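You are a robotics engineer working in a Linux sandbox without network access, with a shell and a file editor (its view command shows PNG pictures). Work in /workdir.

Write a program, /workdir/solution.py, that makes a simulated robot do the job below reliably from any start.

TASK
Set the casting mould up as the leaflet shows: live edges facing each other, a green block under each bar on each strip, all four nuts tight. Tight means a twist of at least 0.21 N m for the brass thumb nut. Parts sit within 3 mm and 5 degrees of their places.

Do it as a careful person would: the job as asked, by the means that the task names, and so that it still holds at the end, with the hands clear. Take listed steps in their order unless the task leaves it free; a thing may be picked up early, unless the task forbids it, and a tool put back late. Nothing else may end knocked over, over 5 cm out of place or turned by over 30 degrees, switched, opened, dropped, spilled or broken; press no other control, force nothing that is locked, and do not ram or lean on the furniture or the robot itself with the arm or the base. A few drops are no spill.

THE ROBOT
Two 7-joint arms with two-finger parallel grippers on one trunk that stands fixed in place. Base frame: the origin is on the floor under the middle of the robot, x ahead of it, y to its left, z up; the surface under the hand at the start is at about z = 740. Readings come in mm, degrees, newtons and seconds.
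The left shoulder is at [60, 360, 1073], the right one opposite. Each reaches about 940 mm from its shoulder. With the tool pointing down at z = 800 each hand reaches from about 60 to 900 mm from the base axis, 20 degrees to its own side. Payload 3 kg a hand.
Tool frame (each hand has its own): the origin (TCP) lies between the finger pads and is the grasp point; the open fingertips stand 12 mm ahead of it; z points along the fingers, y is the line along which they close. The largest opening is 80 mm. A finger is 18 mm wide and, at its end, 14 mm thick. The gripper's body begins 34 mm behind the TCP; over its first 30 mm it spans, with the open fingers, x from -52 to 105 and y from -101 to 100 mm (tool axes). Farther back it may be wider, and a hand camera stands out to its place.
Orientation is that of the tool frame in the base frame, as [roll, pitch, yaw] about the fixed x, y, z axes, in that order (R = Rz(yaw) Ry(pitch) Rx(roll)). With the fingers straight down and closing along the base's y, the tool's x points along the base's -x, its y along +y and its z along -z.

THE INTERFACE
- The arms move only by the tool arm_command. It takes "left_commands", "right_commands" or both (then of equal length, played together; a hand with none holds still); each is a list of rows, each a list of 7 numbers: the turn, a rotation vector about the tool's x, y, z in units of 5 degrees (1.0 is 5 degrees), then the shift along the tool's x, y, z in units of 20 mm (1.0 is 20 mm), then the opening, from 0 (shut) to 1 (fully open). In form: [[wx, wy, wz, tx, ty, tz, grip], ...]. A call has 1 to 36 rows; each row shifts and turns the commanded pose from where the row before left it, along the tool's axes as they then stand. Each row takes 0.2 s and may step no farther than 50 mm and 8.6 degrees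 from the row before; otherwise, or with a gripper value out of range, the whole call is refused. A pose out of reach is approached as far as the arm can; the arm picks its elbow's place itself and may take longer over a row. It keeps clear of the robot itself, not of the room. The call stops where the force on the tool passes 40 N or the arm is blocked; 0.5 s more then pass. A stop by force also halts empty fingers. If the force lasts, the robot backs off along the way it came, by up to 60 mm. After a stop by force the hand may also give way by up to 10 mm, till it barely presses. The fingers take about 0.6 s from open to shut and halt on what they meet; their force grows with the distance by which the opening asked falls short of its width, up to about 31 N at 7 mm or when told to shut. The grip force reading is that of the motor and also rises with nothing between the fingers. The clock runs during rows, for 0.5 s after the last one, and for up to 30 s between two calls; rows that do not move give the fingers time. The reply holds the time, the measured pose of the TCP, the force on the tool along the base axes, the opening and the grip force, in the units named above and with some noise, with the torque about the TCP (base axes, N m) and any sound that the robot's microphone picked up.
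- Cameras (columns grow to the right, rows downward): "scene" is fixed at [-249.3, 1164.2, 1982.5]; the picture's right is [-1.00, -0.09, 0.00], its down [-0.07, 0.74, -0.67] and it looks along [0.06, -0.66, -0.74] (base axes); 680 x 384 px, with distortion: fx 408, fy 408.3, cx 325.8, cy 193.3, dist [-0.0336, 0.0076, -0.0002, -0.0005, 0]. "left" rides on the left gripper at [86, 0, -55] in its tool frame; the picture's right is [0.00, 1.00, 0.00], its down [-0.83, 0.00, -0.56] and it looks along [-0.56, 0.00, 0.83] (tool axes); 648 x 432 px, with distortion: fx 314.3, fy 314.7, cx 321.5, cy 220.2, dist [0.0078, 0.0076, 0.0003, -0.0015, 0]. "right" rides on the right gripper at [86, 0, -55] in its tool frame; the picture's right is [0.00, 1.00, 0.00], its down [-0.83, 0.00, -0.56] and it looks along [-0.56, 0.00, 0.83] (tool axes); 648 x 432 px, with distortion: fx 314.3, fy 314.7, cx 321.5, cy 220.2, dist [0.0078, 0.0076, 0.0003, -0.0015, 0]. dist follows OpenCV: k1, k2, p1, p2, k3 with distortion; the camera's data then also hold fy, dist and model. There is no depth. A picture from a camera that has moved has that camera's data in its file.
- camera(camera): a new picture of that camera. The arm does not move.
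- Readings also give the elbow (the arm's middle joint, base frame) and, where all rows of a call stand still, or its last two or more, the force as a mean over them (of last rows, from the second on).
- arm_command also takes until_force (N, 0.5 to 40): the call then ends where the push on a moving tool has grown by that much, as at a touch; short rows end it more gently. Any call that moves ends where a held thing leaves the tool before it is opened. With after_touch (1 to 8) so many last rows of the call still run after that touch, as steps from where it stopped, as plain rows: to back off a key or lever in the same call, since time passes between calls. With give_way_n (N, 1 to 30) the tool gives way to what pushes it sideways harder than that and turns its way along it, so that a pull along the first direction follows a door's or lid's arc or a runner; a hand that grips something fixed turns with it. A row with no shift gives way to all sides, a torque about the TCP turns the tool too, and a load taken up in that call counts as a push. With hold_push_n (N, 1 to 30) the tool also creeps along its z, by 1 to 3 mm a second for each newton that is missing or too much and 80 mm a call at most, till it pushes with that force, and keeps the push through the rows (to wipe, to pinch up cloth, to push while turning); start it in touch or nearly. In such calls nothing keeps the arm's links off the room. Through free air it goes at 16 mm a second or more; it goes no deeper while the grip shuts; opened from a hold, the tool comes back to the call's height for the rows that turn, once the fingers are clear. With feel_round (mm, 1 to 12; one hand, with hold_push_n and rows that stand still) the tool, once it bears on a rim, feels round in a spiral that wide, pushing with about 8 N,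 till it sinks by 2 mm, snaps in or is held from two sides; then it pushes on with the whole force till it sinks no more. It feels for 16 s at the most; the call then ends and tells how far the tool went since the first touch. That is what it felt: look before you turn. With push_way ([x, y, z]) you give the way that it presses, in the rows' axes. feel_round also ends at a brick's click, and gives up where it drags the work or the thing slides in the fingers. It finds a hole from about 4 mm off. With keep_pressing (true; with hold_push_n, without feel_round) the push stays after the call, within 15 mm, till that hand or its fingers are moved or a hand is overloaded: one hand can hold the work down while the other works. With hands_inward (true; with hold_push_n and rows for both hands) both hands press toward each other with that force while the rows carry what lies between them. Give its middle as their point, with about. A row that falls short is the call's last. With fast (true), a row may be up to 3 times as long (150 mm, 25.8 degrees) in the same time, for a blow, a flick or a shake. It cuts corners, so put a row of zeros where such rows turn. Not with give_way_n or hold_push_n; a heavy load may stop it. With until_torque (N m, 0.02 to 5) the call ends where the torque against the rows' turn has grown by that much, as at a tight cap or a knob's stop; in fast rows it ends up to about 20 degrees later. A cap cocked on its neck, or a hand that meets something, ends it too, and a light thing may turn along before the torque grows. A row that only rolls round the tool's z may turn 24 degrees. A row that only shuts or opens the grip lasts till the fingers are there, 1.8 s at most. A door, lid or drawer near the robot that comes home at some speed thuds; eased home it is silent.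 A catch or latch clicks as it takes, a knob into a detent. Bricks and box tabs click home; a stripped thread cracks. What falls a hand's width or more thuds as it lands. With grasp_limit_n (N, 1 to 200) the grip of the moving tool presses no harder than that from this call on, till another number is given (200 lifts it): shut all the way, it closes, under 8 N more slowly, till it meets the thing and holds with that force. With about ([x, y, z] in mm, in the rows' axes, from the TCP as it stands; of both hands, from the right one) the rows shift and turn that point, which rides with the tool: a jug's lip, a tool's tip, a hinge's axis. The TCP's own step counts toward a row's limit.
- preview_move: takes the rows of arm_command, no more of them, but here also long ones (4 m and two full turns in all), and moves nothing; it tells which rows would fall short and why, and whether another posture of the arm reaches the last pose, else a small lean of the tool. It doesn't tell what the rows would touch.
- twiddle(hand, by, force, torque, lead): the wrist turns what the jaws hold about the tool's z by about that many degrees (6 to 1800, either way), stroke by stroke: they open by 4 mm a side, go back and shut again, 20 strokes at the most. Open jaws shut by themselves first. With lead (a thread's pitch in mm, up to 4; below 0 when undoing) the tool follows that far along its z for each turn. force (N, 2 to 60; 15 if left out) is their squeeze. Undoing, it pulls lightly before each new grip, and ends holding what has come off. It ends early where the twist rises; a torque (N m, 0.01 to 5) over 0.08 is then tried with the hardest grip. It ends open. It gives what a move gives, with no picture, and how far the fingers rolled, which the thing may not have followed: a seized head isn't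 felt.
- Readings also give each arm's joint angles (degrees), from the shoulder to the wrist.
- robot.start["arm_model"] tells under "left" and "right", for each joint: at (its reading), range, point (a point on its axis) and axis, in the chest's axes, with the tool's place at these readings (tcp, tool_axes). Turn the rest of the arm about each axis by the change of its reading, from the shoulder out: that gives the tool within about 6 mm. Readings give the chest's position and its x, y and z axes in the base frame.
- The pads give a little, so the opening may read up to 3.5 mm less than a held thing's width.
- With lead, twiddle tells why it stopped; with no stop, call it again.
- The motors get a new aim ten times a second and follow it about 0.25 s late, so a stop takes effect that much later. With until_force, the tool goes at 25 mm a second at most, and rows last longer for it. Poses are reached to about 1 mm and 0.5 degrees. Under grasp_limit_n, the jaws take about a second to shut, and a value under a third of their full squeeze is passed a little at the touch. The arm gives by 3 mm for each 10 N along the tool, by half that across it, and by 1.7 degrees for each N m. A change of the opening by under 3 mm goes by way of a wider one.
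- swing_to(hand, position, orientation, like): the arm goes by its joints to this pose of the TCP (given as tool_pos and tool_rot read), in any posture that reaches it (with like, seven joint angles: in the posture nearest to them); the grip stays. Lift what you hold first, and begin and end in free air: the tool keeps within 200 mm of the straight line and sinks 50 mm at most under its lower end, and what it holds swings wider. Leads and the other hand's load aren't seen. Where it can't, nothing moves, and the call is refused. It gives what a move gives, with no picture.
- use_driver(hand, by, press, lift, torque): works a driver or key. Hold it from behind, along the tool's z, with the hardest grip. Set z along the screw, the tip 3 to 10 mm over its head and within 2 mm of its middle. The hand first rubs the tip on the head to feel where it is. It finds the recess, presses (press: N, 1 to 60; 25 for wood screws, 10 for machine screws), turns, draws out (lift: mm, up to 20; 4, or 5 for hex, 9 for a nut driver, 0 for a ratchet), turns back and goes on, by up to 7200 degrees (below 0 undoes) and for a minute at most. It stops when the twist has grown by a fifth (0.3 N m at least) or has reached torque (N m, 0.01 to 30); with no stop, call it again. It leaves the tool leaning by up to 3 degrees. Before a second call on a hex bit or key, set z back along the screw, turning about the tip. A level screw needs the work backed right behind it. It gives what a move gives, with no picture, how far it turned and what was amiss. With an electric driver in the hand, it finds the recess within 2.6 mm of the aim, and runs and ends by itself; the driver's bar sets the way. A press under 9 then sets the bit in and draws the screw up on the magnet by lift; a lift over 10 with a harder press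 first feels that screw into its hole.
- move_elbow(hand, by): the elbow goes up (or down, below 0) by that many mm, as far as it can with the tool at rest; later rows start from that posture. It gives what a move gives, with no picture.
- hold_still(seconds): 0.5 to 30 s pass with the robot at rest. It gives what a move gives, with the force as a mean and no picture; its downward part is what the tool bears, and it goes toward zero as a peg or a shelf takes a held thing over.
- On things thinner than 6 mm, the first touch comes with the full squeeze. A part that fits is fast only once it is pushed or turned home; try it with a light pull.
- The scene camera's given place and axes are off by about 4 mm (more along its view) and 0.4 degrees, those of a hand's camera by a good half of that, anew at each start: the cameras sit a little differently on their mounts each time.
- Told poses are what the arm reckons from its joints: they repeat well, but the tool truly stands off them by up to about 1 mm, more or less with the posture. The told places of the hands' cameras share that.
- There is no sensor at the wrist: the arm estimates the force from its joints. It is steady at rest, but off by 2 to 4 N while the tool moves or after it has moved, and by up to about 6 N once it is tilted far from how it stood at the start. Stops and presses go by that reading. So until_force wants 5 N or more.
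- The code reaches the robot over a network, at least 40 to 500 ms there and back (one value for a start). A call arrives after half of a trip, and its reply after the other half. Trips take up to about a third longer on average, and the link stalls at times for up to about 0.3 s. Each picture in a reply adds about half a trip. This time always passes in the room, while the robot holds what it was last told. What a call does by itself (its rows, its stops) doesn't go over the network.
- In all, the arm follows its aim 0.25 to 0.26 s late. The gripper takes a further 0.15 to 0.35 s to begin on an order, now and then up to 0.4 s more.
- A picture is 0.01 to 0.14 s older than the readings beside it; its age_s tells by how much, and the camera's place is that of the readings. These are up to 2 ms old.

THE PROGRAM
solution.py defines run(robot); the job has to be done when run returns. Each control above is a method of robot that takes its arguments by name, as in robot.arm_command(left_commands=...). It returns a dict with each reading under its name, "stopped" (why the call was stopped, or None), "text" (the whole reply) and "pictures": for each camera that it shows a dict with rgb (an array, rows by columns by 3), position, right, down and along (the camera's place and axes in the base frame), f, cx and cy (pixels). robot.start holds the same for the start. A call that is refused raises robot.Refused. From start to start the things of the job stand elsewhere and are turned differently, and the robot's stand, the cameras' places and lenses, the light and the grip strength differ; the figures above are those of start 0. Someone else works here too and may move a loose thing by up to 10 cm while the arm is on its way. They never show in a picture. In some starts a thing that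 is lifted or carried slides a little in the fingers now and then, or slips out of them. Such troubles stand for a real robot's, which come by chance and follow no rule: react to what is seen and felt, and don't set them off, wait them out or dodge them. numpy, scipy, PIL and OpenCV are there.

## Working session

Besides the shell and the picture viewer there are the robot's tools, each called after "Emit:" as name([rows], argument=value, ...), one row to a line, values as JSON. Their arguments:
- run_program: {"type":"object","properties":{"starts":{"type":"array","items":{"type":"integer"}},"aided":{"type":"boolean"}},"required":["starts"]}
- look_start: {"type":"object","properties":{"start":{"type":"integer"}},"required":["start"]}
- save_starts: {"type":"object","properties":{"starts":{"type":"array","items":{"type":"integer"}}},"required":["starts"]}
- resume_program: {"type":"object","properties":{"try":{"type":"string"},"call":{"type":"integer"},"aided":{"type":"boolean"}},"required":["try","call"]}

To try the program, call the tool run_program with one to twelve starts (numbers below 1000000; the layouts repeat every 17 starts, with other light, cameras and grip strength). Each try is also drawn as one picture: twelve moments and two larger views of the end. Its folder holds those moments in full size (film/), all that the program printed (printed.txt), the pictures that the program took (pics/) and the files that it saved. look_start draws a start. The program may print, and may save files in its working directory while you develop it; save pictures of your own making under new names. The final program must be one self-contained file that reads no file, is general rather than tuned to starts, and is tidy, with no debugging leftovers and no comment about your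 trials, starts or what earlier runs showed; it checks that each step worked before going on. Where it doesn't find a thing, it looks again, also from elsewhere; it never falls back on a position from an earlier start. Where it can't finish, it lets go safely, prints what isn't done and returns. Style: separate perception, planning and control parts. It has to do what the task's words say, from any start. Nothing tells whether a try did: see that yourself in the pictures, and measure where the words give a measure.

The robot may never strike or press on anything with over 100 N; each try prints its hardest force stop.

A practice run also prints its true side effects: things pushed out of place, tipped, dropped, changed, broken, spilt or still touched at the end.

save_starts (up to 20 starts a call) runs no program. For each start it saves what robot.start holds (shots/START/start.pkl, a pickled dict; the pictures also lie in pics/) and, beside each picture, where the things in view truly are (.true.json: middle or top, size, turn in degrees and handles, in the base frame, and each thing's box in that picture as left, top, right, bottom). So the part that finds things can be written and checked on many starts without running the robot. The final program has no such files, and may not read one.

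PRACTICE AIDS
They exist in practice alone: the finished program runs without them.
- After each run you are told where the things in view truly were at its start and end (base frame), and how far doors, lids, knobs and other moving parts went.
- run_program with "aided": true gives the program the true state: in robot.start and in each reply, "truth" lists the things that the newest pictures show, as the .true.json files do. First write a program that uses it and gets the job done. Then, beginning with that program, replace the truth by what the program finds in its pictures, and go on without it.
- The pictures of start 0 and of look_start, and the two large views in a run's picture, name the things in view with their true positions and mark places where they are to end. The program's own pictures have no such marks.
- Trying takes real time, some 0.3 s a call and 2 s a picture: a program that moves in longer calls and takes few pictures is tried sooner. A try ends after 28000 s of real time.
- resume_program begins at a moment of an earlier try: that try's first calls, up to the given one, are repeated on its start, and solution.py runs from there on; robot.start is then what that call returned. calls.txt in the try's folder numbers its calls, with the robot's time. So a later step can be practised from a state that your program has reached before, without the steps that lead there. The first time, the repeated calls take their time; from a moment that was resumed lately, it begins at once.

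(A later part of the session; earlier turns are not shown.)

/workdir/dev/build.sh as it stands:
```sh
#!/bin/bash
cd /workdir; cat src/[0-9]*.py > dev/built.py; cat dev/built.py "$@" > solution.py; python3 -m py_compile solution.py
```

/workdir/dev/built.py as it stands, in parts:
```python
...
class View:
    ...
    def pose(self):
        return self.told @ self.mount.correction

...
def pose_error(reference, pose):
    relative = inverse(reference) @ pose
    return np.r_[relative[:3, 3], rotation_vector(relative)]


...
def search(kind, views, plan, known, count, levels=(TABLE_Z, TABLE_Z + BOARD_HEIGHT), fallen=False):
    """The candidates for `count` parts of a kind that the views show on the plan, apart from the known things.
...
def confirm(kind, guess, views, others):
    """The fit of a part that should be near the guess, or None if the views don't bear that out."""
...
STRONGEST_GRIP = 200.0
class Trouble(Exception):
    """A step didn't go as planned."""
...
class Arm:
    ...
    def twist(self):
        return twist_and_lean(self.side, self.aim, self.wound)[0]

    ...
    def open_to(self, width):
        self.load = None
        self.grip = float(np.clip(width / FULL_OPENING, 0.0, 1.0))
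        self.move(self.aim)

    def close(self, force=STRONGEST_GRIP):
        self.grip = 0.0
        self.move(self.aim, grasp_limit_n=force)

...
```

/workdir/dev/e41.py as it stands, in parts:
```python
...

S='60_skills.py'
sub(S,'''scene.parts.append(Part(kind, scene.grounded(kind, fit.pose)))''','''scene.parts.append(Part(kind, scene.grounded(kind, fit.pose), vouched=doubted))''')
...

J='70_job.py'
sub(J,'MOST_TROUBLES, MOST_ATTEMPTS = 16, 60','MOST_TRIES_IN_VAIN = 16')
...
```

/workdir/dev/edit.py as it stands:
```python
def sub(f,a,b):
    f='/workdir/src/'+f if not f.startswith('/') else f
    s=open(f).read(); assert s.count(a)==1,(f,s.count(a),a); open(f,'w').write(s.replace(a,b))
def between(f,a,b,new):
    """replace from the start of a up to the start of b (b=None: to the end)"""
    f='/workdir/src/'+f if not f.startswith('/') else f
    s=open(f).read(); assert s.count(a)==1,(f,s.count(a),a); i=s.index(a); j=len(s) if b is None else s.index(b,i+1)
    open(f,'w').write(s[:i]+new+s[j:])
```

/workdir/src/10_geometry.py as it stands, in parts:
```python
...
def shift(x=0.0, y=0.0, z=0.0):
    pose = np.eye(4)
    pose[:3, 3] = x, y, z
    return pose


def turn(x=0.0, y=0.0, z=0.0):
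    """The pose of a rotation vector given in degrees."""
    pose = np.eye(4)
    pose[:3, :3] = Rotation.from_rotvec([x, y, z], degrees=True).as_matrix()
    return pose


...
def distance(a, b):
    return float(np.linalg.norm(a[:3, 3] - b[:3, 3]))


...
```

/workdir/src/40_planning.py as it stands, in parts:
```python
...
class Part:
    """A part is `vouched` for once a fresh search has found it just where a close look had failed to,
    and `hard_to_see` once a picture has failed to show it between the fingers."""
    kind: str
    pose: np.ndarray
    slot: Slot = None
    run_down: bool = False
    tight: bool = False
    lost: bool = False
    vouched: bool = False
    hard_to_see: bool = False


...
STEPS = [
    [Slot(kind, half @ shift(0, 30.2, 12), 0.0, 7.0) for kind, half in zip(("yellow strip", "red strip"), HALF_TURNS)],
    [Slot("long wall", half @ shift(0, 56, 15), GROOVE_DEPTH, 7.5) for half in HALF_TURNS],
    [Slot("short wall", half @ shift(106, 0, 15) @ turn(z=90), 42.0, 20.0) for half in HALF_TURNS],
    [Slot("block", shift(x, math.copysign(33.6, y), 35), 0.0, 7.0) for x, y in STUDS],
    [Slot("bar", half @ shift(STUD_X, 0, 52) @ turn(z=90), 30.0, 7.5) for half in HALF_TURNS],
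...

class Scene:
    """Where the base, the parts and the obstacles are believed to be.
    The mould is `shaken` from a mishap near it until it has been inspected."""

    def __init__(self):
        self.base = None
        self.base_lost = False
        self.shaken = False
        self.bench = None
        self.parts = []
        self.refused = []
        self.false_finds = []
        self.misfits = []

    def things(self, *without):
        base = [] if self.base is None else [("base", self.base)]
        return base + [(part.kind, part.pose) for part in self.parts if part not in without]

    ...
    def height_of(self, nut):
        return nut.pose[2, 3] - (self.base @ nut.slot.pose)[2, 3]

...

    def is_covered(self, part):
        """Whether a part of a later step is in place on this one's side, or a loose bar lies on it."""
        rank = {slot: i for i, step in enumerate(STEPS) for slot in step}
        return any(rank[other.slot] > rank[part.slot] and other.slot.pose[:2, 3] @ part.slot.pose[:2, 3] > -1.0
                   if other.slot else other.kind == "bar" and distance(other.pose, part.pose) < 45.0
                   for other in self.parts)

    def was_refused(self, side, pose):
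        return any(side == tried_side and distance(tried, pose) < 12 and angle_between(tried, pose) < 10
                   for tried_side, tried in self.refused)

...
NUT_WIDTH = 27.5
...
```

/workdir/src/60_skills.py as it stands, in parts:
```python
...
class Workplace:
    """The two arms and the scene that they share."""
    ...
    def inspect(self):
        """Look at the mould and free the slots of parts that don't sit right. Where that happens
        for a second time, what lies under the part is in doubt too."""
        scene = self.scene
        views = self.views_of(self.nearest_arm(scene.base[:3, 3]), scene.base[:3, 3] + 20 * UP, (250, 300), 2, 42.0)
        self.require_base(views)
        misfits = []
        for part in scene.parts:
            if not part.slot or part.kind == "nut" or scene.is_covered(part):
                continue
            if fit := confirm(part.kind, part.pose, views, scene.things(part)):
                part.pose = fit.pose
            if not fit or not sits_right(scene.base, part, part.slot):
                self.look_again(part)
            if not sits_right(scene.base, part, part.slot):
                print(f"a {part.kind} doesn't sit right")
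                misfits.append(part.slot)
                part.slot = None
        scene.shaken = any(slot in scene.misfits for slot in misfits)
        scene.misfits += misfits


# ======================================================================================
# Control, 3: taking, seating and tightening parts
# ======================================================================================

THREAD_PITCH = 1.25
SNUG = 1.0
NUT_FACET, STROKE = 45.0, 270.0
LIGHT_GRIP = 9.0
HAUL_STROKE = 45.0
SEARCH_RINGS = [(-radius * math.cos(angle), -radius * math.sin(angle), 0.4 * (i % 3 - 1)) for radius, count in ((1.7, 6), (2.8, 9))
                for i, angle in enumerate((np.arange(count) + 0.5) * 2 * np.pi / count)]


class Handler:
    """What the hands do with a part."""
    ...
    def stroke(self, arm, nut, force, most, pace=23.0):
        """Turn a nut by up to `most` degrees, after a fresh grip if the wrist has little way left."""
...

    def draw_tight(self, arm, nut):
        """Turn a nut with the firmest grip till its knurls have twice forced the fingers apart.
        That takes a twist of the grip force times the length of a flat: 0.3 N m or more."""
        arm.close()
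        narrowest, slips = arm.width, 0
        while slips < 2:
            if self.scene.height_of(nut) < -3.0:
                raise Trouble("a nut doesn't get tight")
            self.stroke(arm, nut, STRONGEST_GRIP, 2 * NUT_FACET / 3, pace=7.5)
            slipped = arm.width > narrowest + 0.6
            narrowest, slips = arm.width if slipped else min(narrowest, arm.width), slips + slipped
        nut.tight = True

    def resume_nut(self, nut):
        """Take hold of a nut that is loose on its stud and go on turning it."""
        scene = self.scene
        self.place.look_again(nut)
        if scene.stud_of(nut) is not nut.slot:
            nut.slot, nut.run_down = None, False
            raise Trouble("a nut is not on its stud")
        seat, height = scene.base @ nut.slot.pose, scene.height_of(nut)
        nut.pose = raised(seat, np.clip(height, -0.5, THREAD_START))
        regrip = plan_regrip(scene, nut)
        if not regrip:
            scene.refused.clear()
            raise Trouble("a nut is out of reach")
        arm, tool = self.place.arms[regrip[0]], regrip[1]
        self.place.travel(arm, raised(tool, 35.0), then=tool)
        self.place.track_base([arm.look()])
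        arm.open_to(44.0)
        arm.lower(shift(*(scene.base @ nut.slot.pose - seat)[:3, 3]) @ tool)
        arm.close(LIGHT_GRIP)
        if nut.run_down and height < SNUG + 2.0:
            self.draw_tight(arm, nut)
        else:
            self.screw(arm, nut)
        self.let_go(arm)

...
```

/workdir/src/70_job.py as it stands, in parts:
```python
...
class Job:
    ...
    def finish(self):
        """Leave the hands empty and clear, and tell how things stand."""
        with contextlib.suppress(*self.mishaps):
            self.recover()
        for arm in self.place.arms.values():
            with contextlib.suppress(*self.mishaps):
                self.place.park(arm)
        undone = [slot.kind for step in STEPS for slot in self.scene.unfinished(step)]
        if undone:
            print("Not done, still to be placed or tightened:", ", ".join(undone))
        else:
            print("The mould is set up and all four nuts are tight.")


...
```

```bash
cd /workdir; awk '$1>=225 && $1<=305 {printf "%s:%s:%s  ", $1,$2,substr($4,1,3)}' runs/034_start106/calls.txt; echo; ls runs/034_start106/pics | grep png | awk -F_ '$1>=240 && $1<=320' | tr '\n' ' '; echo; grep -n -E "long wall|red strip|press|lower" runs/033_start61/printed.txt | sed -n 1,50p | cut -c1-170; grep -n "^def holds" -A26 src/40_planning.py
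```

```text
225:436.3:arm  226:437.9:arm  227:439.5:arm  228:440.1:pre  229:444.3:arm  230:444.7:cam  231:446.9:arm  232:447.4:cam  233:449.1:arm  234:451.4:arm  235:452.6:arm  236:455.2:arm  237:457.1:arm  238:459.5:arm  239:461.2:arm  240:461.9:pre  241:465.1:arm  242:465.6:cam  243:466.2:pre  244:469.2:arm  245:469.9:cam  246:472.1:arm  247:473.5:arm  248:476.5:arm  249:478.1:arm  250:479.7:arm  251:480.3:pre  252:484.7:arm  253:485.1:cam  254:487.6:arm  255:488.1:cam  256:489.9:arm  257:492.3:arm  258:493.6:arm  259:496.0:arm  260:498.0:arm  261:500.3:arm  262:502.2:arm  263:504.0:arm  264:505.9:arm  265:507.8:arm  266:509.6:arm  267:511.2:arm  268:513.0:arm  269:513.6:pre  270:515.8:arm  271:516.3:cam  272:517.1:pre  273:520.8:arm  274:521.3:cam  275:522.5:pre  276:526.1:arm  277:526.6:cam  278:527.4:pre  279:530.0:arm  280:530.4:cam  281:532.6:arm  282:534.0:arm  283:537.3:arm  284:538.9:arm  285:540.4:arm  286:541.0:pre  287:544.2:arm  288:544.7:cam  289:546.8:arm  290:547.2:cam  291:548.8:arm  292:554.7:arm  293:556.3:arm  294:557.9:arm  295:558.5:pre  296:561.1:arm  297:561.6:cam  298:562.4:pre  299:564.8:arm  300:565.4:cam  301:567.7:arm  302:569.1:arm  303:572.1:arm  304:573.8:arm  305:575.3:arm  
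240_right.png 247_right.png 250_right.png 256_left.png 261_left.png 270_left.png 272_left.png 283_left.png 286_left.png 295_left.png 297_left.png 314_left.png 317_left.png 320_left.png 
5:[48|54] plan red strip [489.8 -28.1 761. ] h180.0 t0.0 right c13 hold[-22.    0.2  14. ] p0 tw[98.7  0.   0. ] -> slot [453.5 195.6 769.6]
6:[56|85]  confirm red strip [490.1 -28.  760.1] h180.0 t0.4 s0.94 d[-0.3 -0.1 -0.9 -0.2 -0.3  0. ] ERR[ 0.1  0.  -0.9] t0
7:[56|85] plan red strip [490.1 -28.  761. ] h180.0 t0.0 right c13 hold[-22.    0.2  14. ] p0 tw[98.7  0.   0. ] -> slot [453.5 195.6 769.6]
8:[59|90]   lower gap 0.6 xy [-0.4 -0.4] F [-0.4  0.7  1.4] T [ 0.1  0.6 -1.2] 
11:[64|98]  held red strip s0.89 n46 d(tool)[-0.3 -0.6  0.9] rot[ 0.   0.1 -0.1] in tool [-21.9  -0.7  15.3] ERR[-0.4 -0.2  0.9] t0
12:[66|99]  held red strip s0.91 n47 d(tool)[-0.2  0.1  0.5] rot[-0.1  0.  -0. ] in tool [-22.1  -0.6  15.8] ERR[-0.7 -0.3  1. ] t0
13:[68|103]   lower gap 0.1 xy [ 0.1 -0.3] F [-0.3 -0.3  0.6] T [-1.3  0.7 -0.5] 
17:[81|124]   lower gap -0.7 xy [-0.1  0.3] F [1.6 0.9 1.1] T [-2.1  2.5  1.1] 
22:[90|137]   lower gap 0.8 xy [0.5 0.4] F [-0.1  0.9  0.9] T [-1.7  0.8 -0.3] 
23:[98|145]  sits red strip True [  0.2 -30.1  11.2] h-179.8 t1.0
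24:[98|145]  sits red strip True [  0.2 -30.1  11.2] h-179.8 t1.0
27:[98|145] plan long wall [450.  455.1 770. ] h0.0 t0.0 left c7 hold[ 0.  0. 23.] p0 tw[31.3 -0.  -0. ] -> slot [539.7 192.1 772.5]
28:[104|152]  confirm long wall [450.4 454.8 769.6] h-0.0 t1.1 s0.76 d[ 0.4 -0.3 -0.4 -1.1  0.3 -0.1] ERR[ 0.4 -0.2 -0.4] t0
29:[104|152] plan long wall [450.4 454.8 770. ] h-0.0 t0.0 left c7 hold[ 0.  0. 23.] p0 tw[31.3 -0.  -0. ] -> slot [539.7 192.1 772.5]
30:[107|157]   lower gap -0.3 xy [-0.3 -0.3] F [0.2 0.9 0. ] T [-1.6  0.1  0.9] 
33:[112|163]  held long wall s0.76 n28 d(tool)[ 0.  -0.   6.7] rot[ 0.  -0.4  0.1] in tool [-0.3 -0.1 29.5] ERR[-0.6  0.8  1.2] t0
34:[114|165]  held long wall s0.75 n28 d(tool)[-0.  -0.1  0.2] rot[ 0.2 -0.2 -0.1] in tool [-0.3 -0.3 29.7] ERR[-0.9  0.   1.2] t0
35:[116|168]   lower gap -0.2 xy [-0.3  0. ] F [ 0.1  0.2 -0.8] T [-1.2 -0.5  0.8] 
36:[118|171]   lower gap 2.6 xy [0.5 0. ] F [-0.3  0.4  0. ] T [-1.6 -0.1  0.9] stopped in row 7 (
37:[119|173]   press [-0.3  1.9 -1.7] F [-0.2  3.3  6.3] T [-3.1  1.4  0.8] 
38:[121|176] plan long wall [272.8 428.1 761. ] h-89.3 t0.0 left c58 hold[-73.5   0.   22.8] p12 tw[103.6  -2.7  18.2] -> slot [427.8 196.7 772.7]
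39:[127|186]  confirm long wall [272.7 427.6 760.4] h-89.5 t0.3 s0.77 d[ 0.5 -0.1 -0.6 -0.3  0.1 -0.2] ERR[-0.3 -0.4 -0.6] t0
40:[127|186] plan long wall [272.7 427.6 761. ] h-89.5 t0.0 left c58 hold[-73.5   0.   22.8] p12 tw[103.6  -2.7  18.2] -> slot [427.8 196.7 772.7]
41:[130|192]   lower gap -0.9 xy [-0.4 -0.5] F [0.5 0.2 0.5] T [-0.7 -0.1  0. ] 
44:[136|204]  held long wall s0.72 n26 d(tool)[-0.1 -0.   0.3] rot[-0.1 -0.2  0.6] in tool [66.7  0.2 37.1] ERR[-0.6  1.4 -0. ] t1
45:[138|205]  held long wall s0.75 n27 d(tool)[ 0.1 -0.3  0. ] rot[-0.3 -0.2 -0.1] in tool [66.7 -0.1 37.2] ERR[-0.4  0.6  0.8] t1
46:[140|209]   lower gap -0.2 xy [ 0.2 -0.2] F [ 0.2  1.2 -1.5] T [-3.2  0.9  0.1] 
47:[142|212]   lower gap 0.8 xy [0.7 0.2] F [1.  0.2 0.5] T [-0.9  1.2  1.1] 
48:[150|220]  sits long wall True [ 0.6 56.1 14.1] h-0.0 t0.6
49:[150|220]  sits long wall True [ 0.6 56.1 14.1] h-0.0 t0.6
50:[150|220]  sits long wall True [ -0.6 -56.4  14.6] h180.0 t0.1
51:[150|220]  sits long wall True [ -0.6 -56.4  14.6] h180.0 t0.1
55:[159|232]   lower gap 0.6 xy [-1.  -0.2] F [0.5 1.  0.1] T [-2.3  1.  -0.1] 
60:[168|246]   lower gap 0.7 xy [-0.  -0.6] F [0.9 1.3 1.2] T [-1.4  0.5  0.3] 
64:[179|261]   lower gap -0.5 xy [-0.5 -0.4] F [ 0.9  0.2 -0.7] T [-1.1  0.6  0.9] 
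69:[188|276]   lower gap 1.8 xy [ 1.3 -0.2] F [0.1 0.7 2.9] T [-1.1  2.3 -0.2] 
78:[207|304]   lower gap 0.6 xy [ 0.1 -0.2] F [ 1.1  0.3 -0.3] T [-2.   1.2  0.4] 
83:[216|316]   lower gap 1.8 xy [0.1 0.6] F [0.2 0.1 0. ] T [-1.3  0.3 -0.1] stopped in row 9 (
87:[227|331]   lower gap -0.5 xy [-0.8 -0.1] F [0.1 0.  0. ] T [-1.5  1.1  0.4] 
92:[236|342]   lower gap 1.4 xy [-0.3 -0.2] F [ 0.2  0.5 -0.1] T [-2.  -0.4  0.1] stopped in row 9 (
96:[247|357]   lower gap -0.9 xy [0.4 0.3] F [ 0.6 -0.1  0. ] T [0.5 0.3 0.5] 
101:[256|370]   lower gap 1.1 xy [ 0.5 -0.4] F [-0.5  0.7  4.5] T [-1.5  0.8  1. ] 
105:[267|385]   lower gap -0.2 xy [0.9 0.4] F [ 0.5 -0.1  0. ] T [-1.4 -0.3  0.7] 
110:[276|397]   lower gap 1.4 xy [ 0.4 -0. ] F [-0.7  1.5  2.6] T [-1.5  1.  -0.3] 
122:[295|425]   lower gap 1.3 xy [0.2 0.6] F [-0.9  0.1  1.3] T [-0.5  0.1  0.3] 
126:[302|439]   lower gap 1.3 xy [-0.   0.7] F [0.1 0.4 1.4] T [ 0.   1.1 -0.4] 
130:[315|463]   lower gap -0.6 xy [0.2 0.7] F [0.5 0.2 0.2] T [-1.6  0.6  0.3] 
134:[322|477]   lower gap 13.0 xy [-0.1  0.2] F [ 2.3  0.9 -1.4] T [-2.5  1.3  0.8] stopped in row 15 
135:[323|478]   press [-0.4  0.4  7.7] F [-1.9  4.3  4.6] T [-2.3 -2.3  1.3] 
136:[324|480]   lower gap 8.7 xy [-0.4  0.4] F [ 0.   1.4 -1. ] T [-2.   0.6  0.4] stopped in row 4 (
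388:def holds(kind, roll=0):
389-    """All the holds on a part, the best first."""
390-    _, standoffs, offsets = GRIPS[kind]
391-    pitches = range(-120, 121, 15) if kind in ROUND else (0, -12, 12, -24, 24, -36, 36)
392-    ways = (1,) if len(symmetries(kind, np.eye(4))) > 1 and not roll else (1, -1)
393-    if roll:
394-        end = int(SHAPES[kind].size[0] / 2 - 9)
395-        standoffs, offsets, pitches = (7.0, 9.5), sorted(np.linspace(-end, end, 9), key=abs), (0, -14, 14)
396-    found = []
397-    for (i, standoff), (j, offset), pitch, way, lean in itertools.product(
398-            enumerate(standoffs), enumerate(offsets), pitches, ways, (0, -5, 5) if roll else (0,)):
399-        found.append(hold_at(kind, roll, way, offset, pitch, standoff, lean))
400-        found[-1].cost += 2.0 * i + 1.5 * j
401-    return sorted(found, key=lambda hold: hold.cost)
402-
403-
404-@functools.cache
405-def end_holds(kind, roll):
406-    """Holds near an end of a long part, with the hand leaning outward, that leave room for the other hand."""
407-    offsets = (40,) if kind == "short wall" else (50, 75)
408-    return [hold_at(kind, roll, way, offset, -10, 7.0 if roll else GRIPS[kind][1][0]) for offset in offsets for way in (1, -1)]
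409-
410-
411-@functools.cache
412-def tip_holds(kind):
413-    """Holds far out on a long part, the last resort where something stands along its side."""
414-    ways = (1,) if len(symmetries(kind, np.eye(4))) > 1 else (1, -1)
```

```bash
cd /workdir; cat > dev/t41.py <<'E'
import re,glob,sys,numpy as np
for d in sorted(glob.glob('runs/03[23]_start*')):
    nuts=[];cur=None;G=0
    for l in open(d+'/printed.txt'):
        m=re.search(r'roll 30 .* w ([\d.]+) .* Tz (-?[\d.]+)',l); c=re.search(r'close w .* Tz (-?[\d.]+) G ([\d.]+)',l)
        if c:
            G=float(c[2]); z=float(c[1])
            if cur is not None: cur['z'].append(z)
        elif m:
            if cur is None: cur=dict(z=[z],t=[],G=G); nuts.append(cur)
            cur['t'].append(float(m[2]))
        elif l.strip() and 'STOP' not in l: cur=None
    print(d[5:],' | '.join(f"G{n['G']:.0f} peak {max(n['t'][-8:])-np.median(n['z']):.2f}" for n in nuts))
E
python3 dev/t41.py; grep -E "roll 30|close" runs/033_start64/printed.txt | cut -c1-100 | tail -48
```

```text
[300|435]   close w 23.1 F [-1.8 -1.5  2.4] Tz 0.03 G 21.3
[316|456]   close w 23.2 F [ 0.8 -0.6  0.4] Tz 0.11 G 22.0
[342|489]   close w 21.8 F [ 0.4 -1.1  2.5] Tz 0.23 G 22.0
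[361|522]   close w 21.8 F [ 1.5 -0.9  0.5] Tz -0.07 G 22.2
[389|570]   close w 26.6 F [-0.1  0.6  1.4] Tz 0.26 G 21.9
[396|580]   close w 26.6 F [-1.3  1.   1.5] Tz 0.17 G 8.8
[427|672]   close w 26.6 F [-0.8  0.7  2.3] Tz 0.19 G 21.7
[438|687]   close w 26.7 F [-0.9  0.   1.7] Tz 0.12 G 9.0
[469|778]   close w 27.8 F [ 0.5 -1.   3.5] Tz 0.18 G 22.4
[496|814]   close w 28.2 F [ 0.7 -0.7  1.5] Tz 0.20 G 21.9
[503|822]   close w 28.3 F [ 2.8 -0.1  0.6] Tz 0.29 G 8.9
[523|899]   close w 27.9 F [-3.3  0.7  2. ] Tz 0.26 G 21.4
[524|900]   roll 30 tw -97/-86 z 833.1 w 27.4 F [-1.   0.1  3.6] Tz 0.12 
[525|902]   roll 30 tw -127/-113 z 833.0 w 28.2 F [-0.9  2.7  1.6] Tz 0.38 
[527|907]   close w 28.2 F [-1.5 -0.5  1.9] Tz 0.17 G 21.6
[528|909]   roll 30 tw 68/62 z 832.0 w 26.6 F [-2.8  4.3  2.1] Tz 0.26 
[529|910]   roll 30 tw 38/35 z 832.1 w 28.3 F [0.2 2.4 2. ] Tz 0.19 
[543|931]   close w 28.3 F [ 0.2 -1.2  1.2] Tz 0.21 G 8.7
[544|932]   close w 28.1 F [-0.3 -0.9  1.9] Tz 0.19 G 21.1
[545|934]   roll 30 tw 60/59 z 831.4 w 28.1 F [-0.7  1.1  3.4] Tz 0.32 
[546|935]   roll 30 tw 30/31 z 831.3 w 28.1 F [ 1.3 -0.9  1.6] Tz 0.45 
[547|937]   roll 30 tw -0/3 z 831.4 w 28.3 F [-0.8 -1.1  1.4] Tz 0.33 
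[548|938]   roll 30 tw -30/-24 z 831.4 w 26.6 F [0.6 0.7 2.6] Tz 0.44 
[549|940]   roll 30 tw -60/-53 z 831.5 w 28.1 F [ 1.5 -1.8  0.6] Tz 0.21 
[550|941]   roll 30 tw -90/-81 z 831.4 w 26.6 F [-0.3 -0.3  1. ] Tz 0.28 
[551|943]   roll 30 tw -120/-110 z 831.3 w 28.5 F [-0.5 -0.7  1.1] Tz 0.42 
[563|963]   close w 26.4 F [0.4 0.5 1.7] Tz 0.20 G 21.9
[586|996]   close w 26.4 F [-0.7  0.9  2.4] Tz 0.11 G 22.0
[606|1027]   close w 27.3 F [-0.5 -1.8  2.3] Tz 0.18 G 22.1
[613|1036]   close w 26.6 F [ 0.9 -0.7  1.7] Tz 0.17 G 9.0
[633|1109]   close w 26.6 F [-3.  -3.6  1.8] Tz 0.02 G 21.6
[634|1110]   roll 30 tw -68/-79 z 834.0 w 26.8 F [-3.3 -1.6  1.7] Tz 0.38 
[635|1112]   roll 30 tw -98/-107 z 834.5 w 27.9 F [ 0.  -1.1  0.7] Tz -0.03 
[637|1118]   close w 27.8 F [ 0.2 -1.6  1.3] Tz 0.03 G 21.3
[638|1119]   roll 30 tw 97/69 z 833.6 w 28.3 F [ 0.9 -2.2  2.4] Tz 0.28 
[639|1121]   roll 30 tw 67/42 z 833.4 w 26.8 F [-1.3 -1.8  0.8] Tz 0.24 
[640|1122]   roll 30 tw 37/14 z 833.4 w 27.9 F [-1.6 -5.   2.1] Tz 0.09 
[654|1142]   close w 28.1 F [-0.3 -1.9  2.5] Tz 0.02 G 8.0
[655|1144]   close w 27.8 F [-0.3  0.1  2. ] Tz 0.04 G 21.3
[656|1145]   roll 30 tw 46/18 z 833.2 w 26.6 F [ 0.8 -0.7  3.3] Tz 0.29 
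[657|1147]   roll 30 tw 16/-8 z 833.1 w 26.6 F [-1.2 -1.7  2.1] Tz 0.15 
[658|1148]   roll 30 tw -14/-34 z 833.0 w 26.6 F [-0.6 -1.6  2.4] Tz 0.16 
[659|1150]   roll 30 tw -44/-62 z 833.2 w 27.1 F [-1.8 -2.7  2.2] Tz 0.14 
[660|1151]   roll 30 tw -74/-89 z 832.9 w 27.9 F [ 0.5 -0.9  1.1] Tz 0.09 
[661|1152]   roll 30 tw -104/-115 z 833.0 w 28.5 F [0.2 4.1 2. ] Tz 0.29 
[663|1159]   close w 28.3 F [ 0.3 -1.1  0.4] Tz 0.07 G 21.9
[664|1161]   roll 30 tw 91/58 z 832.4 w 27.1 F [ 0.8 -0.8  2. ] Tz 0.25 
[665|1162]   roll 30 tw 61/32 z 832.3 w 27.9 F [ 0.2 -0.5  1.7] Tz 0.00 Traceback (most recent call last):
  File "/workdir/dev/t41.py", line 10, in <module>
    if cur is None: cur=dict(z=[z],t=[],G=G); nuts.append(cur)
                                ^
NameError: name 'z' is not defined
```

```bash
cd /workdir; sed -i 's/nuts=\[\];cur=None;G=0/nuts=[];cur=None;G=0;z=0/' dev/t41.py; python3 dev/t41.py; sed -n 395,440p src/40_planning.py; grep -n "def plan_next" -A34 src/40_planning.py; sed -n 30,80p dev/mock.py
```

```text
032_start23 G0 peak -0.22 | G0 peak 0.35 | G0 peak 0.15 | G0 peak 0.08 | G0 peak -0.04 | G0 peak 0.29 | G0 peak 0.09
032_start34 G0 peak 0.17 | G0 peak 0.19 | G0 peak 0.23 | G0 peak 0.22
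032_start35 G0 peak 0.21 | G0 peak 0.69 | G0 peak 0.47 | G0 peak 0.88 | G0 peak 0.03 | G0 peak 0.10 | G0 peak 0.62 | G0 peak 0.55
032_start36 G0 peak 0.16 | G0 peak 0.33 | G0 peak 0.39 | G0 peak 0.42 | G0 peak 0.42 | G0 peak 0.08 | G0 peak 0.51
032_start37 G0 peak 0.28 | G0 peak 0.35 | G0 peak 0.29 | G0 peak 0.37 | G0 peak 0.05 | G0 peak 0.52 | G0 peak 0.53 | G0 peak 0.26
032_start39 
032_start41 G0 peak 0.43 | G0 peak 0.20 | G0 peak 0.71 | G0 peak 0.14 | G0 peak 0.32 | G0 peak 0.33 | G0 peak 0.59 | G0 peak 0.42
032_start43 G0 peak 0.73 | G0 peak 0.46 | G0 peak 0.57 | G0 peak 0.32 | G0 peak 0.70 | G0 peak 0.29 | G0 peak 0.62
032_start44 G0 peak 0.38 | G0 peak 0.01 | G0 peak 0.42 | G0 peak 0.10 | G0 peak 0.23 | G0 peak 0.32 | G0 peak 0.36
032_start46 
032_start47 G0 peak 0.49 | G0 peak 0.48 | G0 peak 0.42 | G0 peak 0.28 | G0 peak 0.29 | G0 peak 0.42 | G0 peak 0.17
032_start50 G0 peak 0.21 | G0 peak 0.13 | G0 peak 0.28 | G0 peak 0.26 | G0 peak 0.40 | G0 peak 0.14 | G0 peak 0.21 | G0 peak 0.13
033_start53 G25 peak 0.31 | G25 peak 0.47 | G26 peak 0.48 | G25 peak 0.40
033_start55 G35 peak 0.44 | G34 peak 0.67 | G35 peak 0.52 | G35 peak 0.67
033_start56 G36 peak 0.49 | G35 peak 0.19 | G36 peak 0.66 | G34 peak 0.48
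033_start57 G21 peak -0.01 | G21 peak 0.16 | G22 peak 0.41 | G21 peak 0.22
033_start58 G21 peak 0.16 | G20 peak 0.27 | G20 peak 0.07 | G20 peak 0.33
033_start59 G40 peak 0.43 | G39 peak 0.52 | G39 peak 0.50 | G39 peak 0.39
033_start61 G32 peak 0.23 | G31 peak 0.23 | G32 peak 0.45 | G31 peak 0.69
033_start62 G38 peak 0.52 | G38 peak 0.35 | G39 peak 0.50 | G38 peak 0.58
033_start63 G42 peak 0.38 | G41 peak 0.67 | G42 peak 0.42 | G41 peak 0.44
033_start64 G21 peak 0.16 | G21 peak 0.26 | G22 peak 0.35 | G21 peak 0.23
033_start65 G43 peak 0.80 | G42 peak 0.68 | G43 peak 0.61 | G42 peak 0.52
033_start66 G28 peak 0.41 | G27 peak 0.30 | G28 peak 0.31 | G28 peak 0.35
        standoffs, offsets, pitches = (7.0, 9.5), sorted(np.linspace(-end, end, 9), key=abs), (0, -14, 14)
    found = []
    for (i, standoff), (j, offset), pitch, way, lean in itertools.product(
            enumerate(standoffs), enumerate(offsets), pitches, ways, (0, -5, 5) if roll else (0,)):
        found.append(hold_at(kind, roll, way, offset, pitch, standoff, lean))
        found[-1].cost += 2.0 * i + 1.5 * j
    return sorted(found, key=lambda hold: hold.cost)


@functools.cache
def end_holds(kind, roll):
    """Holds near an end of a long part, with the hand leaning outward, that leave room for the other hand."""
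    offsets = (40,) if kind == "short wall" else (50, 75)
    return [hold_at(kind, roll, way, offset, -10, 7.0 if roll else GRIPS[kind][1][0]) for offset in offsets for way in (1, -1)]


@functools.cache
def tip_holds(kind):
    """Holds far out on a long part, the last resort where something stands along its side."""
    ways = (1,) if len(symmetries(kind, np.eye(4))) > 1 else (1, -1)
    found = []
    for inset, end, way, pitch in itertools.product((28, 15, 5), (1, -1), ways, (0, -14, 14)):
        found.append(hold_at(kind, 0, way, end * (SHAPES[kind].size[0] / 2 - inset), pitch, GRIPS[kind][1][0]))
        found[-1].cost += 50.0 - inset
    return found


def symmetries(kind, pose):
    """The poses in which a part looks the same and the fingers can close level on it."""
    if kind not in ROUND:
        return [pose @ half for half in HALF_TURNS[:2 if kind in ("bar", "short wall") else 1]]
    if kind == "block" and pose[2, 2] < 0:
        pose = pose @ turn(y=180)
    if is_level(pose):
        level = upright(pose) @ turn(y=180 * (pose[2, 2] < 0))
        return [level @ turn(z=angle) for angle in np.arange(0, 360, 22.5)]
    pose = pose @ turn(z=math.degrees(math.atan2(pose[2, 1], pose[2, 0])))
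    return [pose @ half @ over for half in HALF_TURNS for over in (np.eye(4), turn(y=180))[:2 if kind == "block" else 1]]


def best_goal(scene, points, side, hold, goals, plays, limit=math.inf):
    """The goal at which the hand has most ease and room, with the fingers open by one of the plays."""
    best = None
    for cost, goal in sorted(((g.cost + reach_cost(scene, side, g.pose @ hold.pose, 35.0), g) for g in goals),
                             key=lambda option: option[0]):
        if cost >= limit:
632:def plan_next(scene, parts, slots, sides=SHOULDERS):
633-    """The next transfer for one of the parts: a direct one, or else one to a free spot."""
634-    for planner in (plan_direct, plan_staging):
635-        options = [transfer for transfer in (planner(scene, part, slots, sides) for part in parts) if transfer]
636-        if options:
637-            return min(options, key=lambda transfer: transfer.cost)
638-    return None
639-
640-
641-def plan_onward(scene, side, part, hold, slots):
642-    """The next goal on the way to a slot for a part that is in the hand."""
643-    goals = meeting_goals(scene, part, side, hold) if hold.roll else slot_goals(scene, part.kind, slots, hold)
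644-    return best_goal(scene, scene.points(part), side, hold, goals, (RELEASE_PLAY,)) or plan_put_down(scene, side, part, hold)
645-
646-
647-def plan_put_down(scene, side, part, hold):
648-    """Where to leave a part that is in the hand: ready for its slot if that can be, else anywhere free."""
649-    points, spots = scene.points(part), free_spots(scene, part, hold.roll)
650-
651-    def best_of(goals):
652-        return best_goal(scene, points, side, hold, goals, (RELEASE_PLAY,))
653-
654-    if part.kind not in ROUND:
655-        spots = [spot for spot in spots if best_of([Goal(spot)])][:12]
656-    slots = [slot for step in STEPS for slot in scene.open_slots(step)]
657-    return best_of(staging_goals(scene, part, slots, spots)) or best_of([Goal(spot) for spot in spots])
        s.t+=.7; return s.rep()
    def preview_move(s,**k): return s.rep()
    def hold_still(s,**k): return s.rep()
    def camera(s,**k): return s.rep()
def explore(self):
    sc=self.scene; sc.base=S.base; sc.bench=M.Bench.__new__(M.Bench); vars(sc.bench).update(vars(S.bench)); sc.bench.plan=M.Plan(*M.BENCH_AREA,4.0)
    sc.parts=[M.Part(p.kind,p.pose) for p in S.parts]
def find_again(self,part):
    part.lost=False; P=M.shift(*part.pose[:2,3],760)@M.turn(z=M.heading(part.pose))@M.turn(x=0 if part.kind in M.ROUND else 180 if 'strip' in part.kind else 90)
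    part.pose=M.raised(P,749-M.lowest(part.kind,P))
class V:
    def __init__(s,arm): s.tool=s.told=arm.pose; s.opening=arm.width; s.mount=arm.mount
M.Workplace.find_base_again=lambda s:setattr(s.scene,'base_lost',False); M.Workplace.explore=explore; M.Workplace.find_again=find_again; M.Arm.look=lambda s:V(s); M.Arm.holds_width=lambda s,w:not G.get('_S',{}).pop('empty',0)
G['fit_shape']=lambda k,g,*a,**kw:M.Fit(g,.9,50,score=.9); G['confirm']=G['fit_held']=G['fit_shape']; G['refit_base']=lambda g,*a:M.Fit(g,.9,50,score=.9)
exec(compile('\n'*src[:cut].count('\n')+src[cut:],'solution.py','exec'),G)
b=Bot(); t=time.time(); G['run'](b); print('sim',round(b.t),'real',round(time.time()-t))
```

```bash
cd /workdir/dev; python3 - <<'E'
from edit import *
sub('40_planning.py','''    and `hard_to_see` once a picture has failed to show it between the fingers."""
''','''    and `hard_to_see` once a picture has failed to show it between the fingers.
    `twist` is what a tight nut was measured to resist."""
''')
sub('40_planning.py','''    tight: bool = False
''','''    tight: bool = False
    twist: float = 0.0
''')
sub('40_planning.py','''class Scene:
''','''def is_pushed_aside(base, strip):
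    """Whether a strip is nearly as far from lying flush along its wall as the task allows."""
    error = pose_error(base @ strip.slot.pose @ shift(y=0.4), strip.pose)
    return np.hypot(*error[:2]) > 2.3 or abs(error[5]) > 3.5


class Scene:
''')
between('40_planning.py','''    def is_covered(self, part):''','''    def was_refused''','''    def covers(self, part):
        """The parts of later steps that are in place on this one's side, and a loose bar that lies on it."""
        rank = {slot: i for i, step in enumerate(STEPS) for slot in step}

        def is_cover(other):
            if not other.slot:
                return other.kind == "bar" and distance(other.pose, part.pose) < 45.0
            return rank[other.slot] > rank[part.slot] and other.slot.pose[:2, 3] @ part.slot.pose[:2, 3] > -1.0

        return [other for other in self.parts if is_cover(other)]

''')
sub('40_planning.py','''        self.misfits = []
''','''        self.misfits = []
        self.relaid = []
''')
sub('60_skills.py','''part.kind == "nut" or scene.is_covered(part):''','''part.kind == "nut" or scene.covers(part):''')
sub('60_skills.py','''        scene.misfits += misfits
''','''        scene.misfits += misfits
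        self.inspect_strips(views)

    def inspect_strips(self, views):
        """A long wall may push its strip aside as it goes in. Then both are laid once more."""
        scene = self.scene
        for strip in [part for part in scene.parts if part.slot in STEPS[0] and part not in scene.relaid]:
            covers = scene.covers(strip)
            if [part.kind for part in covers] != ["long wall"]:
                continue
            if fit := confirm(strip.kind, strip.pose, views, scene.things(strip)):
                strip.pose = fit.pose
            if is_pushed_aside(scene.base, strip):
                print(f"a {strip.kind} has been pushed aside")
                scene.relaid.append(strip)
                strip.slot = covers[0].slot = None
''')
between('60_skills.py','''    def draw_tight(self, arm, nut):''','''    def resume_nut''','''    def draw_tight(self, arm, nut):
        """Turn a nut with the firmest grip till its knurls have twice forced the fingers apart,
        which is the most that they can do, and measure the twist."""
        arm.close()
        narrowest, slips = arm.width, 0
        while slips < 2:
            if self.scene.height_of(nut) < -3.0:
                raise Trouble("a nut doesn't get tight")
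            self.stroke(arm, nut, STRONGEST_GRIP, 2 * NUT_FACET / 3, pace=7.5)
            slipped = arm.width > narrowest + 0.6
            narrowest, slips = arm.width if slipped else min(narrowest, arm.width), slips + slipped
        nut.twist = self.measure_twist(arm, nut)
        if nut.twist < TIGHT_TWIST:
            arm.close()
            nut.twist = self.measure_twist(arm, nut)
        nut.tight = True

    def measure_twist(self, arm, nut):
        """Turn on over one knurl in small steps and open the fingers. Returns the highest twist that was read
        at rest, as a mean of two steps, over what the open hand reads."""
        loaded, idle = [], []
        for _ in range(12):
            self.stroke(arm, nut, STRONGEST_GRIP, NUT_FACET / 10)
            loaded.append(arm.torque[2])
        for _ in range(4):
            arm.open_to(NUT_WIDTH + 8)
            idle.append(arm.torque[2])
        return np.convolve(loaded, (0.5, 0.5), "valid").max() - np.mean(idle)

''')
sub('60_skills.py','''SNUG = 1.0
''','''TIGHT_TWIST = 0.21
SNUG = 1.0
''')
sub('70_job.py','''        if undone:
            print("Not done, still to be placed or tightened:", ", ".join(undone))
        else:
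''','''        twists = [part.twist for part in self.scene.parts if part.tight]
        if twists:
            print("Twist of the nuts in N m:", ", ".join(f"{twist:.2f}" for twist in twists))
        if undone:
            print("Not done, still to be placed or tightened:", ", ".join(undone))
        elif min(twists) < TIGHT_TWIST:
            print("The mould is set up, but not every nut could be shown to be tight.")
        else:
''')
E
grep -n "is_covered\|RELEASE_PLAY =\|NUT_WIDTH =" ../src/*.py; grep -n "def pose_error" -A5 ../src/10_geometry.py
cat > inj.py <<'E'

# ---- development logging ----
_c=confirm; _seen=[]
_insp=Workplace.inspect_strips
def _is(self,views):
    sc=self.scene
    for p in sc.parts:
        if p.slot and p.kind in _WHICH and p not in _seen and [q.kind for q in sc.covers(p)]==["long wall"]:
            _seen.append(p); p.pose=p.pose@shift(-.8,-2.1)@turn(z=-1.8)
    _insp(self,views)
Workplace.inspect_strips=_is
import os as _os; _WHICH=_os.environ.get('WHICH','red strip').split(',')
_adv=Handler.pick
def _pk(self,t): print('  pick',t.part.kind,t.side,'slot' if t.goal.slot else 'relay' if t.goal.relay else 'stage',t.hold.pose[:3,3].round(0)); _adv(self,t)
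Handler.pick=_pk
E
cd ..; dev/build.sh dev/inj.py; cd dev; (timeout 300 python3 mock.py 4 2>&1 | grep -v -e 'block' -e 'pick nut' -e 'pick bar' > /tmp/m4.txt) & WHICH='red strip,yellow strip' timeout 300 python3 mock.py 6 2>&1 | grep -v -e 'block' -e 'pick nut' -e 'pick bar'; wait; cat /tmp/m4.txt
```

```text
../src/40_planning.py:333:NUT_WIDTH = 27.5
../src/40_planning.py:334:RELEASE_PLAY = 8.0
  pick red strip right slot [-8.  1.  5.]
  pick yellow strip left slot [-22.   2.  14.]
  pick long wall left slot [-24.   0.  23.]
  pick long wall left slot [24.  0. 23.]
a red strip has been pushed aside
a yellow strip has been pushed aside
there is no way to take a red strip
  pick long wall right stage [-24.   0.  23.]
  pick red strip left slot [22.  3. 14.]
there is no way to take a yellow strip
  pick long wall right stage [24.  0. 23.]
  pick yellow strip left slot [-22.   2.  14.]
  pick long wall right slot [-24.   0.  23.]
  pick long wall right slot [24.  0. 23.]
  pick short wall left slot [ 0.  0. 23.]
  pick short wall left slot [ 0.  0. 23.]
Twist of the nuts in N m: 0.00, 0.00, 0.00, 0.00
The mould is set up, but not every nut could be shown to be tight.
sim 1149 real 78
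  pick red strip right stage [-40.   0.  10.]
  pick red strip right slot [-8.  1. 10.]
  pick yellow strip right slot [-8.  3. 10.]
  pick long wall left slot [-24.   0.  23.]
  pick long wall left slot [73. -0. 23.]
a red strip has been pushed aside
there is no way to take a red strip
  pick long wall right stage [-24.   0.  23.]
  pick red strip left slot [ 8.  2. 10.]
  pick long wall right slot [-24.   0.  23.]
  pick short wall left slot [ 0.  0. 23.]
  pick short wall left slot [-15.   0.  23.]
Twist of the nuts in N m: 0.00, 0.00, 0.00, 0.00
The mould is set up, but not every nut could be shown to be tight.
sim 1065 real 24
```

```bash
cd /workdir; dev/build.sh; grep -c "development logging" solution.py; cd dev; timeout 200 python3 mock.py 13 2>&1 | tail -3; mkdir -p bak/v9; cp ../src/*.py bak/v9/; cp ../solution.py bak/v9/solution_final.py
```

```text
0
Twist of the nuts in N m: 0.00, 0.00, 0.00, 0.00
The mould is set up, but not every nut could be shown to be tight.
sim 929 real 22
```

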